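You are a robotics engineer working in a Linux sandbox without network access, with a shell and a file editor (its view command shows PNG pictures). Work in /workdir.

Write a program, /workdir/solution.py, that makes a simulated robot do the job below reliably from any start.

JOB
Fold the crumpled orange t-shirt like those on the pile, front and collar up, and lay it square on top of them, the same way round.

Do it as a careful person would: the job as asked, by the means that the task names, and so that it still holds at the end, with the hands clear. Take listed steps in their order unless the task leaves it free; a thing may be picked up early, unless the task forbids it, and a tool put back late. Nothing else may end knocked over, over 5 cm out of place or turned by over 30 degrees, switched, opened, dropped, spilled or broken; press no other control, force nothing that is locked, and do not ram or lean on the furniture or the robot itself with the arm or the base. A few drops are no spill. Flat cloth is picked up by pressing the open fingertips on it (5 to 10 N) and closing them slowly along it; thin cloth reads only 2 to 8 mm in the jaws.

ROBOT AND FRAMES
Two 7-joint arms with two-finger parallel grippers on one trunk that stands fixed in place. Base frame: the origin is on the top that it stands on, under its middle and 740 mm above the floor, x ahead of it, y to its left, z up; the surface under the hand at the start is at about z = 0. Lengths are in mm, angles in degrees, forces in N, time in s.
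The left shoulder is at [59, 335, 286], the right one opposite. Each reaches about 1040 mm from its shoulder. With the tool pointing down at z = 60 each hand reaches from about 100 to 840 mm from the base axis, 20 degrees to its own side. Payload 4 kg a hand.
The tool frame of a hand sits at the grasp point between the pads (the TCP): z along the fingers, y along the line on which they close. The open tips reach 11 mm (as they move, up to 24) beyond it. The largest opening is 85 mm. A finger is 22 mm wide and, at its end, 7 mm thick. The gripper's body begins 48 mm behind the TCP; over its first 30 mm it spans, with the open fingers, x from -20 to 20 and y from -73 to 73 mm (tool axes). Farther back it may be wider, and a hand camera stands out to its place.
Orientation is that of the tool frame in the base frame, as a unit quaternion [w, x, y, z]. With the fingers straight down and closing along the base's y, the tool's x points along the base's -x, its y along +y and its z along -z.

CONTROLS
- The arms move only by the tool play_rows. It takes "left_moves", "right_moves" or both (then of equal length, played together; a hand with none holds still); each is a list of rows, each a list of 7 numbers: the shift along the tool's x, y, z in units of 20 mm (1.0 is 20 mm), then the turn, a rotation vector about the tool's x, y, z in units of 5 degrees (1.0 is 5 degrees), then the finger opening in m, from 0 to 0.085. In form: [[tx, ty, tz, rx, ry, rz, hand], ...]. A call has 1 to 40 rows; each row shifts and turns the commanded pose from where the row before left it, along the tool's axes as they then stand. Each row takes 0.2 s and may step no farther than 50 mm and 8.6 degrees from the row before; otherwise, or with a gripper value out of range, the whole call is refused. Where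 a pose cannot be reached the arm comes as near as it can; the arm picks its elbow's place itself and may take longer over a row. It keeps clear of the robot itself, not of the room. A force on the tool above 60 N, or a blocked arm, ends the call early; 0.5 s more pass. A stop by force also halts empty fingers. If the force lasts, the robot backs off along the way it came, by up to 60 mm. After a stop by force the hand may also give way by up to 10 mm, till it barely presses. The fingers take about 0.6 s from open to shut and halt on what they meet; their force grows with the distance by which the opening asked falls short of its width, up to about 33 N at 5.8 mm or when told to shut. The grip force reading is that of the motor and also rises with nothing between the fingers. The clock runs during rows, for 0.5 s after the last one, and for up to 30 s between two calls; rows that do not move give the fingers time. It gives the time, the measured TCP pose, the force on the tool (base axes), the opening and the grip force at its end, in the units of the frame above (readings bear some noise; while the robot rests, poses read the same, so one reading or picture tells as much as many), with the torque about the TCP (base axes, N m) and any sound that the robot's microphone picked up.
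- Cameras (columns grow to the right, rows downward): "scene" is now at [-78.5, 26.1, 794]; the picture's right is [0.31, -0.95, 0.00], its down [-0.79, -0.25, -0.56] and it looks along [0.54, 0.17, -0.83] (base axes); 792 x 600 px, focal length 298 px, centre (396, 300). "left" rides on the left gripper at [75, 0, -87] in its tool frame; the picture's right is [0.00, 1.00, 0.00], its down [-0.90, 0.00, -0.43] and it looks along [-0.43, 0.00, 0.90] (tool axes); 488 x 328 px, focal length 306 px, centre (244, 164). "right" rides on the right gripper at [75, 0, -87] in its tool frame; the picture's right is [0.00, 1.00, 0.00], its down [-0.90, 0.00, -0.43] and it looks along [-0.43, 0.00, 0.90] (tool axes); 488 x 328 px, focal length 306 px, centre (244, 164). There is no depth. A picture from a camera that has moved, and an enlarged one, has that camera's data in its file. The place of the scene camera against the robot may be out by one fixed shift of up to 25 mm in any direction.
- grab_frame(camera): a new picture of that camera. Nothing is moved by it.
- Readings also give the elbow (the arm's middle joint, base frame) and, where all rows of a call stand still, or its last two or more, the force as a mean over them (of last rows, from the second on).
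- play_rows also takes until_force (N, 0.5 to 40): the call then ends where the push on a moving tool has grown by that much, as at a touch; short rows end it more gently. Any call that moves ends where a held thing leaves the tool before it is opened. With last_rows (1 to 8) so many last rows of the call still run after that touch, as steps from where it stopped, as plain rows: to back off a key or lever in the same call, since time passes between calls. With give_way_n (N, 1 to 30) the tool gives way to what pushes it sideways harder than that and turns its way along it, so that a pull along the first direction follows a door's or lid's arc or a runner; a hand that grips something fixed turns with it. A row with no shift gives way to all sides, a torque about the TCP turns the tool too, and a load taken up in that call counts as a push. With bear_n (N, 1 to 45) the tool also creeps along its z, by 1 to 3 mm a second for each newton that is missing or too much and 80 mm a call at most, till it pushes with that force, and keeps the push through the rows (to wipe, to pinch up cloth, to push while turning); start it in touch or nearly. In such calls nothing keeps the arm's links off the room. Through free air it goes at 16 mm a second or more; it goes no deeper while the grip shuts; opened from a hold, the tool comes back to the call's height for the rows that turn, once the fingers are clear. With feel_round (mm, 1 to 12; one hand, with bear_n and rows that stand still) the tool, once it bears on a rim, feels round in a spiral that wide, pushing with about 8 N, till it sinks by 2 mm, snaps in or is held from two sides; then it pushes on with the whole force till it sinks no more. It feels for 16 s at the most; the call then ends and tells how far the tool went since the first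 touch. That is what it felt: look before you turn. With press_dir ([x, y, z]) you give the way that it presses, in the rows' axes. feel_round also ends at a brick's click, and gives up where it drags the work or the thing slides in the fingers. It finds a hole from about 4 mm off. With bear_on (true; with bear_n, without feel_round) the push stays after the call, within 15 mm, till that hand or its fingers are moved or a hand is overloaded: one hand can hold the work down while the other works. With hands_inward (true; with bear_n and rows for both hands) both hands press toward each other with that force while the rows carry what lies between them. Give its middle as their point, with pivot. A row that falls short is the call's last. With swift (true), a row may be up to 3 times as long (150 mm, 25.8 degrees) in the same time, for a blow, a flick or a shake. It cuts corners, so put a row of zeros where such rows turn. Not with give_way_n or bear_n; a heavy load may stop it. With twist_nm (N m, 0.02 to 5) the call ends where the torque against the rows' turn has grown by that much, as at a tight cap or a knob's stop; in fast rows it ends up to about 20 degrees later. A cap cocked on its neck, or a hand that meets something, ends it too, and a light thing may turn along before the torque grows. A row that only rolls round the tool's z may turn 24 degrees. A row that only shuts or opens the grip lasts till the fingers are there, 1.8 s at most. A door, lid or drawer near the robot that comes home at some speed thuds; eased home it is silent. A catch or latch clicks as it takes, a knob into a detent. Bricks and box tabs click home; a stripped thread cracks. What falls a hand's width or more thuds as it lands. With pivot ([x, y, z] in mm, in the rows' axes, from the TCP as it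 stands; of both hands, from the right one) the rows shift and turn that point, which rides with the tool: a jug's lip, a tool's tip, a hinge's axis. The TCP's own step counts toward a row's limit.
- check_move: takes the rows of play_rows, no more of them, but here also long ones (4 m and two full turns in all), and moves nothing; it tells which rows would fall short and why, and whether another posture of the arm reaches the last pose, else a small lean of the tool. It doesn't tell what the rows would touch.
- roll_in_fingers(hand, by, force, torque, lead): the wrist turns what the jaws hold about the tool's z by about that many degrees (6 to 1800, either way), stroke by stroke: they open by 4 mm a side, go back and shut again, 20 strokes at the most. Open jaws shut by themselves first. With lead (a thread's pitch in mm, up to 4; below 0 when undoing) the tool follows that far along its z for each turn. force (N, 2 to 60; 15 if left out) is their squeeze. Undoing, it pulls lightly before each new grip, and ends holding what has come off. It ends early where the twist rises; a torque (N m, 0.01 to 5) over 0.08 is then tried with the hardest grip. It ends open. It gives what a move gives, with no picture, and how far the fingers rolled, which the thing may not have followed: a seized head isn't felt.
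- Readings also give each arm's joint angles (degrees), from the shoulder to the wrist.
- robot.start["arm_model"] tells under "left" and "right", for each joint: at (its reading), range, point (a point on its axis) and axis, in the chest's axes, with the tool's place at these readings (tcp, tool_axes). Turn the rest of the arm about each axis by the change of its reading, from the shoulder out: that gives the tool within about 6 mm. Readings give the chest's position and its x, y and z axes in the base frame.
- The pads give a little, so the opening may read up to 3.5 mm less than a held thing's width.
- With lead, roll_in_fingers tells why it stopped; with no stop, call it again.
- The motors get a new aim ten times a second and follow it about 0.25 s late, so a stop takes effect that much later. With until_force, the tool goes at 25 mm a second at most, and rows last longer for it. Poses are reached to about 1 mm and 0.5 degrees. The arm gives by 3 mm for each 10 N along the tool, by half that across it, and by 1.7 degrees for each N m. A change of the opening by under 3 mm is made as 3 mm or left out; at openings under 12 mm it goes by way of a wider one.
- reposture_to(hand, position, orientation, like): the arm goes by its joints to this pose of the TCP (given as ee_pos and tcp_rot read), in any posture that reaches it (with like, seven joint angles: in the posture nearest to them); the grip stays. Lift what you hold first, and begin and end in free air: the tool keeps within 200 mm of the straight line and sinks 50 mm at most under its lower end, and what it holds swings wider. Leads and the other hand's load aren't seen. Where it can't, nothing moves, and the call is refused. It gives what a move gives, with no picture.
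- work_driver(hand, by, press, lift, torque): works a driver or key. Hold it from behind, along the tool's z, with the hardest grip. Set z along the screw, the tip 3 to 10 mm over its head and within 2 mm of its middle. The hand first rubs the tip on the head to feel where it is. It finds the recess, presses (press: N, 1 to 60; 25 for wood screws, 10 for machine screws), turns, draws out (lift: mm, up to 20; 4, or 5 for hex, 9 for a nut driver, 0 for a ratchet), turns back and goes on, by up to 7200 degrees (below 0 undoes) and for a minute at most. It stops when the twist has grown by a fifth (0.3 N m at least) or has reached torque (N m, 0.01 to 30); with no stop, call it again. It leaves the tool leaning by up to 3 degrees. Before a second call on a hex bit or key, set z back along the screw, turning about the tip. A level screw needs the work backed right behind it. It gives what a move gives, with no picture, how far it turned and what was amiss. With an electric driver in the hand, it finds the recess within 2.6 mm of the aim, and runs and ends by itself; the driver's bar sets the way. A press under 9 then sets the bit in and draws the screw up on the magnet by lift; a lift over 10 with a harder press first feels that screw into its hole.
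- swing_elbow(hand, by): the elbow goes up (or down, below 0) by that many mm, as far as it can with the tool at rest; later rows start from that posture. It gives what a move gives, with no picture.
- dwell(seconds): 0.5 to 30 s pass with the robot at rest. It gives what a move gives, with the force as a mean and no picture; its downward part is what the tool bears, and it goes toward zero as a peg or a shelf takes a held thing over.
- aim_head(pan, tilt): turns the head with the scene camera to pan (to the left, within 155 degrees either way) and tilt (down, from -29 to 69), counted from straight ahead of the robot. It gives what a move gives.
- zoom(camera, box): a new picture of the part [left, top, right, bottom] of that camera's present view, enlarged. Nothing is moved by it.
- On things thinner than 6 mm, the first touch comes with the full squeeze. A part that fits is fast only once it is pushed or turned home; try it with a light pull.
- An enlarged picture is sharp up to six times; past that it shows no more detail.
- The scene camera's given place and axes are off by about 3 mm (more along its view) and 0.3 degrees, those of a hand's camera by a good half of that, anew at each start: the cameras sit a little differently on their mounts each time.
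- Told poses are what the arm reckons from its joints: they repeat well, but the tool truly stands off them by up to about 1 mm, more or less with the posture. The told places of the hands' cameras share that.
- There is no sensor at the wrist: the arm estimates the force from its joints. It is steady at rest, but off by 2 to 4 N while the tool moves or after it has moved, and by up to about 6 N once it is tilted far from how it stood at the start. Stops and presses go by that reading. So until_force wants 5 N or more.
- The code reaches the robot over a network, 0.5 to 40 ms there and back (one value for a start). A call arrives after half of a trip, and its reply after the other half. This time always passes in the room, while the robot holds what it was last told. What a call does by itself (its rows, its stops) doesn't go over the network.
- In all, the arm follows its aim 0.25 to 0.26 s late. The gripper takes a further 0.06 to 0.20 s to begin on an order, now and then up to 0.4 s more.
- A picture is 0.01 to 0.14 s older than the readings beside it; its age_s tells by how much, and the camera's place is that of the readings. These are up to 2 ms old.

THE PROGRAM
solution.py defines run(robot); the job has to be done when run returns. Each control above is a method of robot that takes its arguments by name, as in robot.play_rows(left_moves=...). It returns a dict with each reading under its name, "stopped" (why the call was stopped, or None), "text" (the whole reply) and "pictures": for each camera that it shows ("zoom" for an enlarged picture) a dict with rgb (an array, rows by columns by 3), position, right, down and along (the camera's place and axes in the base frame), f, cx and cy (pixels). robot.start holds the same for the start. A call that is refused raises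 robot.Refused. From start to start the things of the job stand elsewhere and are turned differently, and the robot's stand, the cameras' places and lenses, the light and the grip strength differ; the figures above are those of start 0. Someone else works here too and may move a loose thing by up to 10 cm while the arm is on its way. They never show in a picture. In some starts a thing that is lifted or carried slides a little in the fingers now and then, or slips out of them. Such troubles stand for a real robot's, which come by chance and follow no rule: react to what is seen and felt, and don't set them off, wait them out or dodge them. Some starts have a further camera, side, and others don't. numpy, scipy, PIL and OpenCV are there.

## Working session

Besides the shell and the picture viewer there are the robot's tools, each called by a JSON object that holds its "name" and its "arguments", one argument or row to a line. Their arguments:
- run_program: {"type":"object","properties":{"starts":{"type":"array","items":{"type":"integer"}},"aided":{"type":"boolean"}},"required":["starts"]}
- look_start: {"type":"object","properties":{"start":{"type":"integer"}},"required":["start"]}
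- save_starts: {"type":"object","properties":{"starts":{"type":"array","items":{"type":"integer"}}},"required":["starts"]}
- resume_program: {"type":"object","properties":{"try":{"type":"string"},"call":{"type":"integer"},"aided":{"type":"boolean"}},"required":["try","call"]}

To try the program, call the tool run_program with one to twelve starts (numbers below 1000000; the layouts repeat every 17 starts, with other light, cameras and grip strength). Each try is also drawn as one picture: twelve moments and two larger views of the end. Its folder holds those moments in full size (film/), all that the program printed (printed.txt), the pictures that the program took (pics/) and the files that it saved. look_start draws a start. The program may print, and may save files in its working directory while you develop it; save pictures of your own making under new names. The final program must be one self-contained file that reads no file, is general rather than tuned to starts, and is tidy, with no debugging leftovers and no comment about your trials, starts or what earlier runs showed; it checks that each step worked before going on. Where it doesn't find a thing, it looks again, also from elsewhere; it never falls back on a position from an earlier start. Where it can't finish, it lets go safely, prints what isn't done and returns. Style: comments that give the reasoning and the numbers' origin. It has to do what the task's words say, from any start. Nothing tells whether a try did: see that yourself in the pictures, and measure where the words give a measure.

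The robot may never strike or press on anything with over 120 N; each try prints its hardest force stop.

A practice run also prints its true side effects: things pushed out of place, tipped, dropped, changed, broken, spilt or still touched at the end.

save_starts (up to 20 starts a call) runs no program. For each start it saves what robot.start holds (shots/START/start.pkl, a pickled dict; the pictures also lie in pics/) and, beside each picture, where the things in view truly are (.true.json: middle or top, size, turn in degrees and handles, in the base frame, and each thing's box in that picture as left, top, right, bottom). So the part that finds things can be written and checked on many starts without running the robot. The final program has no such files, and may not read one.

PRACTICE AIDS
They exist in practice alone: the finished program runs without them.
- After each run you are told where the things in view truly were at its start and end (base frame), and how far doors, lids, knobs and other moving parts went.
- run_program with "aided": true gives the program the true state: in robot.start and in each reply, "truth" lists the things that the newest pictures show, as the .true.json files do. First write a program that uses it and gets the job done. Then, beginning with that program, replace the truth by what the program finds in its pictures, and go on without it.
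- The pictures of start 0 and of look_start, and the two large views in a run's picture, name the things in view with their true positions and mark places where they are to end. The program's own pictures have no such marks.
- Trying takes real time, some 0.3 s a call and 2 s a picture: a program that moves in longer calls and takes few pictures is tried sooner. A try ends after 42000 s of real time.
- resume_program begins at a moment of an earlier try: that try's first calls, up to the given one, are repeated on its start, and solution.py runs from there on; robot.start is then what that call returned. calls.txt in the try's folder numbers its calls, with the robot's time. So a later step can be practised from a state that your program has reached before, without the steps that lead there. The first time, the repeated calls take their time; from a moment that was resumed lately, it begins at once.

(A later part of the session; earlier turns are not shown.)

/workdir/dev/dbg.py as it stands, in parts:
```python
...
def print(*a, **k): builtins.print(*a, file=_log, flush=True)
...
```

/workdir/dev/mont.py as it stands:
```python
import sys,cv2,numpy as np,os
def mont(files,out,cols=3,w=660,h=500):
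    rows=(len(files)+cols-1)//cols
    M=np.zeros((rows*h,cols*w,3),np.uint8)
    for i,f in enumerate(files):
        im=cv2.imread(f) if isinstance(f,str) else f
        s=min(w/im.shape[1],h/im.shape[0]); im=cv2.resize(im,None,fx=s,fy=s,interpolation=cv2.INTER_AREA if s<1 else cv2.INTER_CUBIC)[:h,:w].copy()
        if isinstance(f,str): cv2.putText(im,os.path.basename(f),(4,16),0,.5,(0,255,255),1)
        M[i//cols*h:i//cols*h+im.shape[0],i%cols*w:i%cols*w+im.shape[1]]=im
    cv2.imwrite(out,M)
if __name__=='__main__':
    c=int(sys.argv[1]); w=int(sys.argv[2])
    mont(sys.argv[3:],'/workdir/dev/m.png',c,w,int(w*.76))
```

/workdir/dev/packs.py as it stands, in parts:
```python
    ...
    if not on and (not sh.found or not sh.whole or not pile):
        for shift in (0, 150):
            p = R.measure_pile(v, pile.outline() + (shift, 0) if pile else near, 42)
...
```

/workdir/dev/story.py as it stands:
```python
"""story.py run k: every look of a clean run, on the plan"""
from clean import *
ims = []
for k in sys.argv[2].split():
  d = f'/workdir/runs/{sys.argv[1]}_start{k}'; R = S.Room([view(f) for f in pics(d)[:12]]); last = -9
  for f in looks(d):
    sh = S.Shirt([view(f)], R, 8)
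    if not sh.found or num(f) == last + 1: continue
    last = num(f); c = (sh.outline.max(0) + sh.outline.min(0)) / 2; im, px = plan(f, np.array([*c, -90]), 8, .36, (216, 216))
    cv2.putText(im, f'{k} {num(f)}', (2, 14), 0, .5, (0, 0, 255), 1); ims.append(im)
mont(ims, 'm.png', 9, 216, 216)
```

{"name": "run_program", "arguments": {
  "starts": [199,200,201,202,203,204,205,206,207,208,213,215],
  "aided": false
}}

```text
start 199: the program ran to its end; ended at 383 s after 169 calls; force stops 0; side effects: none; picture: runs/035_start199/film.png
truly, at the start (base frame, mm): small t-shirt middle [377.0, 169.0, 24.0], its own corners (two of the hem, then the upper outer ends) [[329.0, 124.0, 1.0], [438.0, 119.0, 1.0], [365.0, 233.0, 1.0], [409.0, 125.0, 11.0]], the middle of its top edge [342.0, 189.0, 2.0], 22% lying open; folded small t-shirt middle [655.0, 484.0, 31.0], turned 46.0 degrees; folded small t-shirt middle [661.0, 489.0, 10.0], turned 44.0 degrees
truly, at the end (base frame, mm): small t-shirt middle [667.0, 475.0, 56.0], its own corners (two of the hem, then the upper outer ends) [[568.0, 509.0, 49.0], [642.0, 567.0, 51.0], [707.0, 532.0, 50.0], [650.0, 524.0, 60.0]], the middle of its top edge [586.0, 542.0, 43.0], 27% lying open

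start 200: the program ran to its end; ended at 405 s after 174 calls; force stops 0; side effects: none; picture: runs/035_start200/film.png
truly, at the start (base frame, mm): small t-shirt middle [405.0, 244.0, 24.0], its own corners (two of the hem, then the upper outer ends) [[363.0, 193.0, 1.0], [472.0, 204.0, 1.0], [383.0, 306.0, 1.0], [442.0, 205.0, 11.0]], the middle of its top edge [366.0, 260.0, 2.0], 22% lying open; folded small t-shirt middle [655.0, 484.0, 31.0], turned 46.0 degrees; folded small t-shirt middle [661.0, 489.0, 10.0], turned 44.0 degrees
truly, at the end (base frame, mm): small t-shirt middle [665.0, 469.0, 55.0], its own corners (two of the hem, then the upper outer ends) [[570.0, 491.0, 59.0], [644.0, 532.0, 59.0], [705.0, 569.0, 46.0], [641.0, 518.0, 60.0]], the middle of its top edge [565.0, 530.0, 43.0], 28% lying open

start 201: the program ran to its end; ended at 379 s after 164 calls; force stops 0; side effects: none; picture: runs/035_start201/film.png
truly, at the start (base frame, mm): small t-shirt middle [336.0, 188.0, 24.0], its own corners (two of the hem, then the upper outer ends) [[310.0, 127.0, 1.0], [412.0, 168.0, 1.0], [298.0, 241.0, 1.0], [383.0, 161.0, 11.0]], the middle of its top edge [295.0, 192.0, 2.0], 22% lying open; folded small t-shirt middle [619.0, 448.0, 31.0], turned 46.0 degrees; folded small t-shirt middle [626.0, 454.0, 10.0], turned 44.0 degrees
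truly, at the end (base frame, mm): small t-shirt middle [629.0, 434.0, 55.0], its own corners (two of the hem, then the upper outer ends) [[542.0, 454.0, 51.0], [602.0, 500.0, 47.0], [632.0, 497.0, 52.0], [575.0, 421.0, 50.0]], the middle of its top edge [534.0, 509.0, 43.0], 30% lying open

start 202: the program ran to its end; ended at 665 s after 296 calls; force stops 0; side effects: none; picture: runs/035_start202/film.png
truly, at the start (base frame, mm): small t-shirt middle [416.0, 246.0, 24.0], its own corners (two of the hem, then the upper outer ends) [[379.0, 191.0, 1.0], [487.0, 211.0, 1.0], [390.0, 306.0, 1.0], [457.0, 210.0, 11.0]], the middle of its top edge [377.0, 258.0, 2.0], 22% lying open; folded small t-shirt middle [655.0, 484.0, 31.0], turned 46.0 degrees
truly, at the end (base frame, mm): small t-shirt middle [674.0, 482.0, 56.0], its own corners (two of the hem, then the upper outer ends) [[552.0, 472.0, 53.0], [640.0, 531.0, 53.0], [656.0, 564.0, 52.0], [638.0, 452.0, 52.0]], the middle of its top edge [582.0, 557.0, 43.0], 30% lying open

start 203: the program ran to its end; ended at 1349 s after 628 calls; force stops 0; side effects: none; picture: runs/035_start203/film.png
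truly, at the start (base frame, mm): small t-shirt middle [378.0, 270.0, 24.0], its own corners (two of the hem, then the upper outer ends) [[327.0, 227.0, 1.0], [436.0, 217.0, 1.0], [368.0, 334.0, 1.0], [407.0, 224.0, 11.0]], the middle of its top edge [343.0, 292.0, 2.0], 22% lying open; folded small t-shirt middle [655.0, 484.0, 31.0], turned 46.0 degrees; folded small t-shirt middle [661.0, 489.0, 10.0], turned 44.0 degrees
truly, at the end (base frame, mm): small t-shirt middle [675.0, 477.0, 58.0], its own corners (two of the hem, then the upper outer ends) [[578.0, 506.0, 57.0], [660.0, 562.0, 52.0], [736.0, 517.0, 59.0], [648.0, 532.0, 52.0]], the middle of its top edge [587.0, 548.0, 43.0], 26% lying open
Trying again: no free way for the hands
Trying again: no free way for the hands
Trying again: no free way for the hands

start 204: the program ran to its end; ended at 483 s after 219 calls; force stops 0; side effects: none; picture: runs/035_start204/film.png
truly, at the start (base frame, mm): small t-shirt middle [428.0, 216.0, 24.0], its own corners (two of the hem, then the upper outer ends) [[401.0, 156.0, 1.0], [504.0, 195.0, 1.0], [391.0, 270.0, 1.0], [475.0, 189.0, 11.0]], the middle of its top edge [387.0, 221.0, 2.0], 22% lying open; folded small t-shirt middle [655.0, 484.0, 31.0], turned 46.0 degrees; folded small t-shirt middle [661.0, 489.0, 10.0], turned 44.0 degrees
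truly, at the end (base frame, mm): small t-shirt middle [665.0, 479.0, 58.0], its own corners (two of the hem, then the upper outer ends) [[578.0, 486.0, 45.0], [631.0, 559.0, 46.0], [692.0, 536.0, 63.0], [611.0, 458.0, 64.0]], the middle of its top edge [590.0, 551.0, 43.0], 26% lying open

start 205: the program ran to its end; ended at 437 s after 193 calls; force stops 0; side effects: none; picture: runs/035_start205/film.png
truly, at the start (base frame, mm): small t-shirt middle [384.0, 225.0, 24.0], its own corners (two of the hem, then the upper outer ends) [[365.0, 161.0, 1.0], [462.0, 212.0, 1.0], [341.0, 274.0, 1.0], [434.0, 203.0, 11.0]], the middle of its top edge [343.0, 224.0, 2.0], 22% lying open; folded small t-shirt middle [655.0, 484.0, 31.0], turned 46.0 degrees; folded small t-shirt middle [661.0, 489.0, 10.0], turned 44.0 degrees
truly, at the end (base frame, mm): small t-shirt middle [671.0, 482.0, 54.0], its own corners (two of the hem, then the upper outer ends) [[585.0, 502.0, 59.0], [630.0, 563.0, 46.0], [631.0, 498.0, 47.0], [618.0, 526.0, 50.0]], the middle of its top edge [587.0, 559.0, 43.0], 28% lying open

start 206: the program ran to its end; ended at 458 s after 194 calls; force stops 0; side effects: none; picture: runs/035_start206/film.png
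truly, at the start (base frame, mm): 
truly, at the end (base frame, mm): small t-shirt middle [146.0, -581.0, 54.0], its own corners (two of the hem, then the upper outer ends) [[232.0, -551.0, 56.0], [243.0, -612.0, 57.0], [198.0, -625.0, 51.0], [204.0, -586.0, 58.0]], the middle of its top edge [252.0, -557.0, 46.0], 29% lying open; folded small t-shirt middle [154.0, -570.0, 31.0], turned -75.0 degrees; folded small t-shirt middle [160.0, -569.0, 10.0], turned -77.0 degrees
Trying again: a move ended early: a hand fell short

start 207: the program ran to its end; ended at 1380 s after 609 calls; force stops 0; side effects: none; picture: runs/035_start207/film.png
truly, at the start (base frame, mm): small t-shirt middle [387.0, 250.0, 24.0], its own corners (two of the hem, then the upper outer ends) [[331.0, 215.0, 1.0], [438.0, 190.0, 1.0], [387.0, 316.0, 1.0], [410.0, 201.0, 11.0]], the middle of its top edge [356.0, 277.0, 2.0], 22% lying open; folded small t-shirt middle [655.0, 484.0, 31.0], turned 46.0 degrees
truly, at the end (base frame, mm): small t-shirt middle [662.0, 482.0, 58.0], its own corners (two of the hem, then the upper outer ends) [[582.0, 510.0, 57.0], [643.0, 563.0, 46.0], [705.0, 562.0, 55.0], [645.0, 548.0, 68.0]], the middle of its top edge [572.0, 556.0, 43.0], 27% lying open
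Trying again: a move ended early: a hand fell short

start 208: the program ran to its end; ended at 376 s after 175 calls; force stops 0; side effects: none; picture: runs/035_start208/film.png
truly, at the start (base frame, mm): small t-shirt middle [411.0, 237.0, 24.0], its own corners (two of the hem, then the upper outer ends) [[374.0, 181.0, 1.0], [482.0, 203.0, 1.0], [384.0, 296.0, 1.0], [452.0, 201.0, 11.0]], the middle of its top edge [372.0, 248.0, 2.0], 22% lying open; folded small t-shirt middle [655.0, 484.0, 31.0], turned 46.0 degrees; folded small t-shirt middle [661.0, 489.0, 10.0], turned 44.0 degrees
truly, at the end (base frame, mm): small t-shirt middle [664.0, 467.0, 56.0], its own corners (two of the hem, then the upper outer ends) [[591.0, 504.0, 55.0], [633.0, 529.0, 55.0], [711.0, 535.0, 56.0], [633.0, 516.0, 58.0]], the middle of its top edge [572.0, 530.0, 43.0], 28% lying open

start 213: the program ran to its end; ended at 395 s after 167 calls; force stops 0; side effects: none; picture: runs/035_start213/film.png
truly, at the start (base frame, mm): 
truly, at the end (base frame, mm): small t-shirt middle [100.0, -530.0, 56.0], its own corners (two of the hem, then the upper outer ends) [[179.0, -473.0, 58.0], [192.0, -554.0, 57.0], [153.0, -564.0, 51.0], [71.0, -482.0, 51.0]], the middle of its top edge [204.0, -508.0, 43.0], 26% lying open; folded small t-shirt middle [103.0, -528.0, 31.0], turned -76.0 degrees

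start 215: the program ran to its end; ended at 413 s after 176 calls; force stops 0; side effects: none; picture: runs/035_start215/film.png
truly, at the start (base frame, mm): 
truly, at the end (base frame, mm): small t-shirt middle [154.0, -581.0, 55.0], its own corners (two of the hem, then the upper outer ends) [[211.0, -511.0, 51.0], [243.0, -592.0, 43.0], [214.0, -642.0, 52.0], [201.0, -571.0, 47.0]], the middle of its top edge [263.0, -536.0, 42.0], 30% lying open; folded small t-shirt middle [152.0, -572.0, 31.0], turned -70.0 degrees; folded small t-shirt middle [158.0, -575.0, 10.0], turned -73.0 degrees
```

```bash
cd /workdir/dev; sed -i 's/for shift in (0, 150):/for shift in (0, 190):/' packs.py; python3 packs.py 035 "199 200 201 202 203 204 205 206 207 208 213 215"
```

```text
     pile 39 [653. 481.  48.] [188. 226.]
199 181 half  [ 204.  -61. -210.] [184. 205.] stray 9 collar 2.0 print 3080 [  6. -39.]
     pile 184 [655. 480.  47.] [190. 228.]
199 202 stack [657. 473.  48.] [191. 204.] stray 8 collar -2.0 print 2616 [ -6. -48.] edges [  9.  -0.   1. -10.] rect [ 10. -11.] size [  1. -16.] turn 0 beside 0
     pile 40 [653. 481.  47.] [190. 228.]
     pile 192 [654. 480.  47.] [190. 228.]
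200 209 stack [653. 470.  51.] [186. 214.] stray 15 collar -9.0 print 2560 [ -9. -44.] edges [17.  5.  3. -4.] rect [15. -1.] size [-4. -6.] turn 4 beside 0
     pile 40 [618. 444.  47.] [189. 226.]
     pile 185 [620. 444.  47.] [189. 228.]
201 199 stack [619. 442.  47.] [188. 218.] stray 10 collar -15.0 print 2824 [  5. -36.] edges [ 9.  5.  4. -0.] rect [13.  6.] size [-1. -2.] turn 0 beside 0
     pile 41 [657. 480.  47.] [191. 227.]
202 319 half  [ 210. -101. -207.] [192. 215.] stray 21 collar 4.0 print 2324 [ 22. -23.]
     pile 323 [657. 484.  48.] [190. 228.]
202 341 stack [665. 484.  51.] [192. 220.] stray 13 collar 3.0 print 2772 [ 16. -36.] edges [10.  4.  8.  6.] rect [17. 10.] size [ 2. -0.] turn 4 beside 0
     pile 40 [657. 479.  47.] [187. 224.]
     pile 177 [658. 482.  48.] [189. 227.]
203 195 stack [655. 482.  51.] [196. 219.] stray 13 collar -4.0 print 2528 [-12. -42.] edges [20.  3. 13.  4.] rect [36.  4.] size [7. 0.] turn 3 beside 0
203 328 half  [ 194.  -98. -213.] [184. 221.] stray 13 collar -12.0 print 2924 [  4. -30.]
     pile 331 [658. 482.  47.] [187. 226.]
203 348 stack [660. 470.  48.] [195. 210.] stray 10 collar -31.0 print 2504 [ -4. -41.] edges [ 20.   7.   5. -12.] rect [25. -6.] size [ 8. -9.] turn 1 beside 0
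     pile 359 [651. 482.  48.] [190. 229.]
     pile 501 [653. 480.  48.] [190. 229.]
     pile 669 [658. 482.  47.] [187. 226.]
203 685 stack [666. 479.  50.] [181. 207.] stray 8 collar 21.0 print 2376 [-10. -45.] edges [ -2.   3.   6. -10.] rect [ 5. -8.] size [ -6. -11.] turn 2 beside 0
     pile 40 [656. 483.  47.] [190. 226.]
204 238 half  [ 205. -100. -216.] [172. 210.] stray 13 collar 10.0 print 2724 [ 23. -28.]
     pile 241 [655. 484.  47.] [190. 229.]
204 257 stack [662. 483.  49.] [179. 208.] stray 10 collar 3.0 print 2860 [ 10. -34.] edges [ 3.  0.  2. -5.] rect [ 1. -8.] size [-11. -12.] turn 1 beside 0
     pile 39 [654. 483.  47.] [188. 226.]
205 210 half  [ 211.  -70. -218.] [182. 214.] stray 10 collar -4.0 print 2504 [  5. -36.]
     pile 213 [655. 485.  48.] [190. 227.]
205 230 stack [663. 489.  46.] [184. 213.] stray 10 collar -5.0 print 2620 [ -1. -42.] edges [-3.  6. 17. -5.] rect [15. -1.] size [-5. -7.] turn -1 beside 0
     pile 34 [ 126. -552.  -90.] [190. 226.]
206 192 half  [395.  50. -15.] [176. 208.] stray 5 collar 0.0 print 2536 [ -1. -37.]
     pile 194 [ 133. -552.  -90.] [190. 228.]
     pile 203 [ 285. -531.  -77.] [192. 225.]
206 222 stack [ 286. -536.  -81.] [193. 212.] stray 9 collar 2.0 print 2780 [  5. -46.] edges [-1. -0. 16. -0.] rect [16. -6.] size [ 1. -5.] turn -4 beside 0
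206 231 stack [ 152. -577.  -78.] [193. 213.] stray 9 collar 0.0 print 2772 [  4. -50.] edges [  -6.  140.   22. -139.] rect [16.  0.] size [ 1. -4.] turn -1 beside 0
     pile 40 [653. 485.  47.] [190. 228.]
207 341 half  [ 196.  -70. -212.] [179. 213.] stray 6 collar 17.0 print 2616 [  5. -32.]
     pile 344 [653. 485.  47.] [189. 228.]
207 361 stack [650. 485.  45.] [195. 208.] stray 13 collar -22.0 print 2480 [ -1. -43.] edges [ 9. -8. 10. -0.] rect [19. -8.] size [  6. -12.] turn -2 beside 0
     pile 372 [652. 480.  47.] [192. 227.]
     pile 555 [653. 481.  48.] [190. 228.]
     pile 652 [653. 485.  47.] [191. 228.]
207 667 stack [650. 490.  50.] [180. 214.] stray 8 collar -1.0 print 2768 [ -1. -38.] edges [ 3. -4. -0.  9.] rect [-2.  1.] size [-10.  -6.] turn 3 beside 0
     pile 39 [653. 480.  47.] [190. 229.]
208 59 half  [ 325.  518. -145.] [197. 202.] stray 23 collar 0.0 print 824 [ -2. -38.]
208 189 half  [ 190.  -78. -207.] [188. 213.] stray 9 collar -25.0 print 2992 [ 12. -32.]
     pile 192 [655. 480.  48.] [190. 229.]
208 208 stack [654. 467.  52.] [189. 212.] stray 7 collar -6.0 print 2860 [ -5. -42.] edges [20.  4. -9. -7.] rect [ 6. -4.] size [-2. -9.] turn 4 beside 0
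     pile 35 [  79. -500.  -90.] [190. 228.]
213 162 half  [329. 116.  -4.] [172. 212.] stray 10 collar 6.0 print 2892 [ 12. -30.]
     pile 165 [  79. -502.  -88.] [189. 228.]
     pile 174 [ 311. -469.  -76.] [186. 225.]
213 191 stack [ 312. -470.  -79.] [173. 210.] stray 9 collar -2.0 print 2944 [ 15. -36.] edges [-5. -4.  5.  3.] rect [-3. -5.] size [-13.  -7.] turn -4 beside 0
213 200 half  [  83. -531.  -79.] [186. 239.] stray 11 collar -5.0 print 3452 [  7. -51.]
     pile 33 [ 127. -555.  -90.] [188. 224.]
215 170 half  [393.  81.  -9.] [178. 214.] stray 12 collar 12.0 print 2892 [  9. -29.]
     pile 172 [ 132. -554.  -90.] [190. 226.]
     pile 181 [ 289. -521.  -73.] [192. 225.]
215 199 stack [ 294. -523.  -72.] [197. 223.] stray 9 collar -1.0 print 3064 [ 13. -36.] edges [10.  0.  9. 10.] rect [19.  5.] size [5. 6.] turn 1 beside 0
215 209 stack [ 160. -576.  -68.] [198. 227.] stray 11 collar -8.0 print 3124 [ 12. -42.] edges [   4.  150.   19. -127.] rect [19. 14.] size [ 6. 10.] turn 5 beside 0
```

View /workdir/dev/m.png

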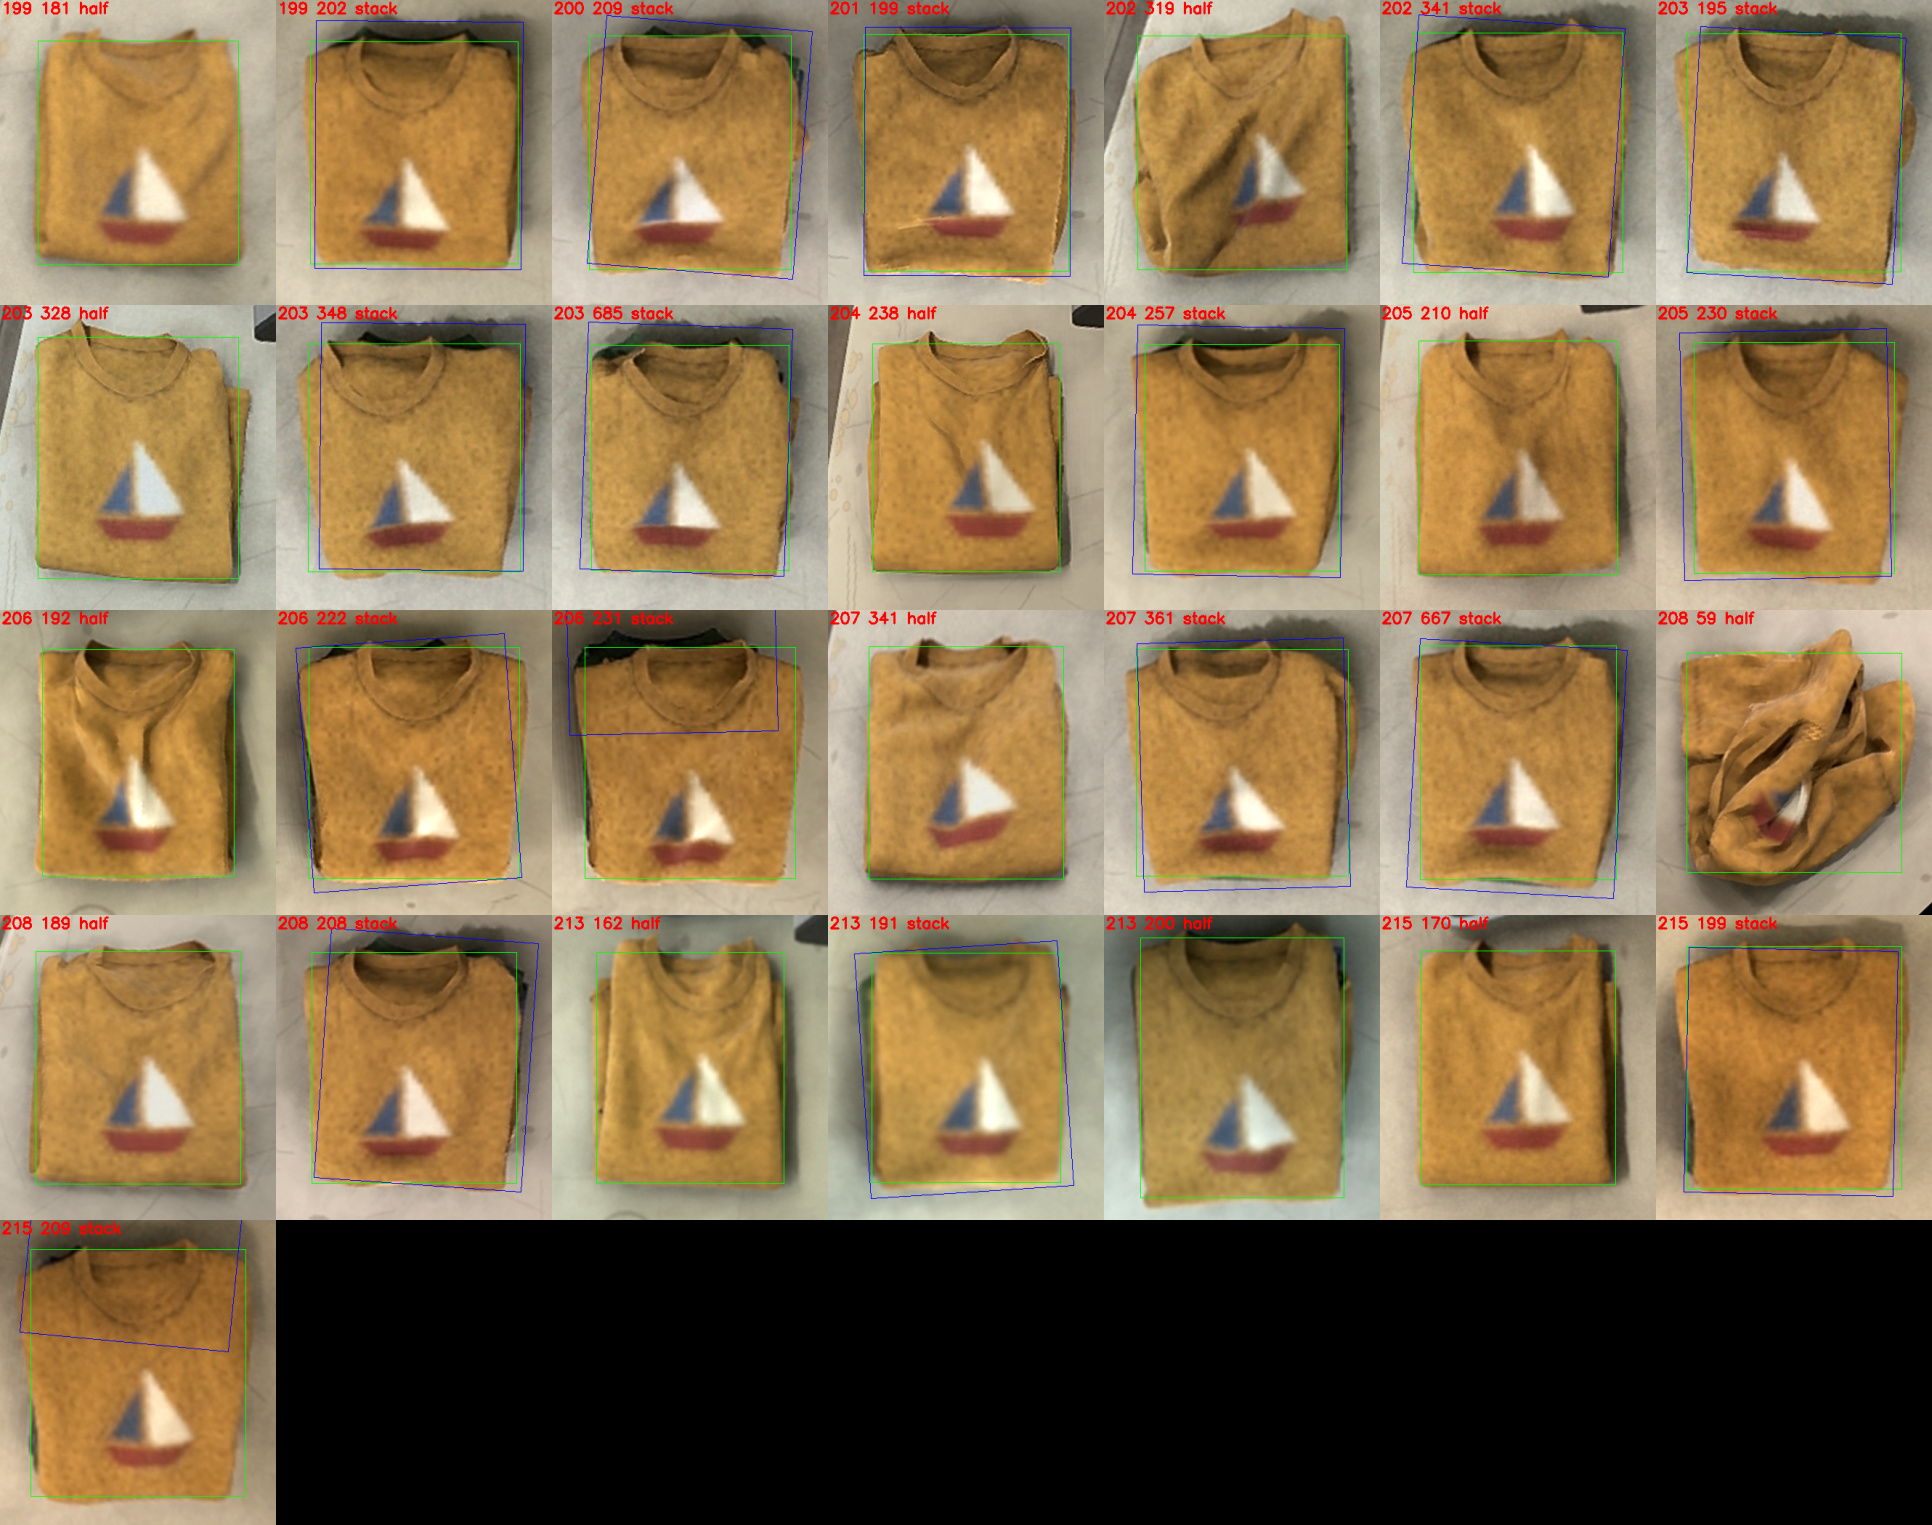

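```bash
cd /workdir/dev; python3 - <<'EOF'
import cv2, glob
from mont import mont
ims = []
for d in sorted(glob.glob('/workdir/runs/035_*')):
    im = cv2.imread(d + '/film.png'); h, w = im.shape[:2]
    if not ims: print(im.shape)
    im = im[int(h * .58):].copy(); cv2.putText(im, d[-3:], (10, 90), 0, 2, (0, 0, 255), 4); ims.append(im)
mont(ims, 'e.png', 2, 960, int(960 * ims[0].shape[0] / ims[0].shape[1]))
EOF
python3 story.py 035 "203 207"
```

```text
(1000, 1280, 3)
```

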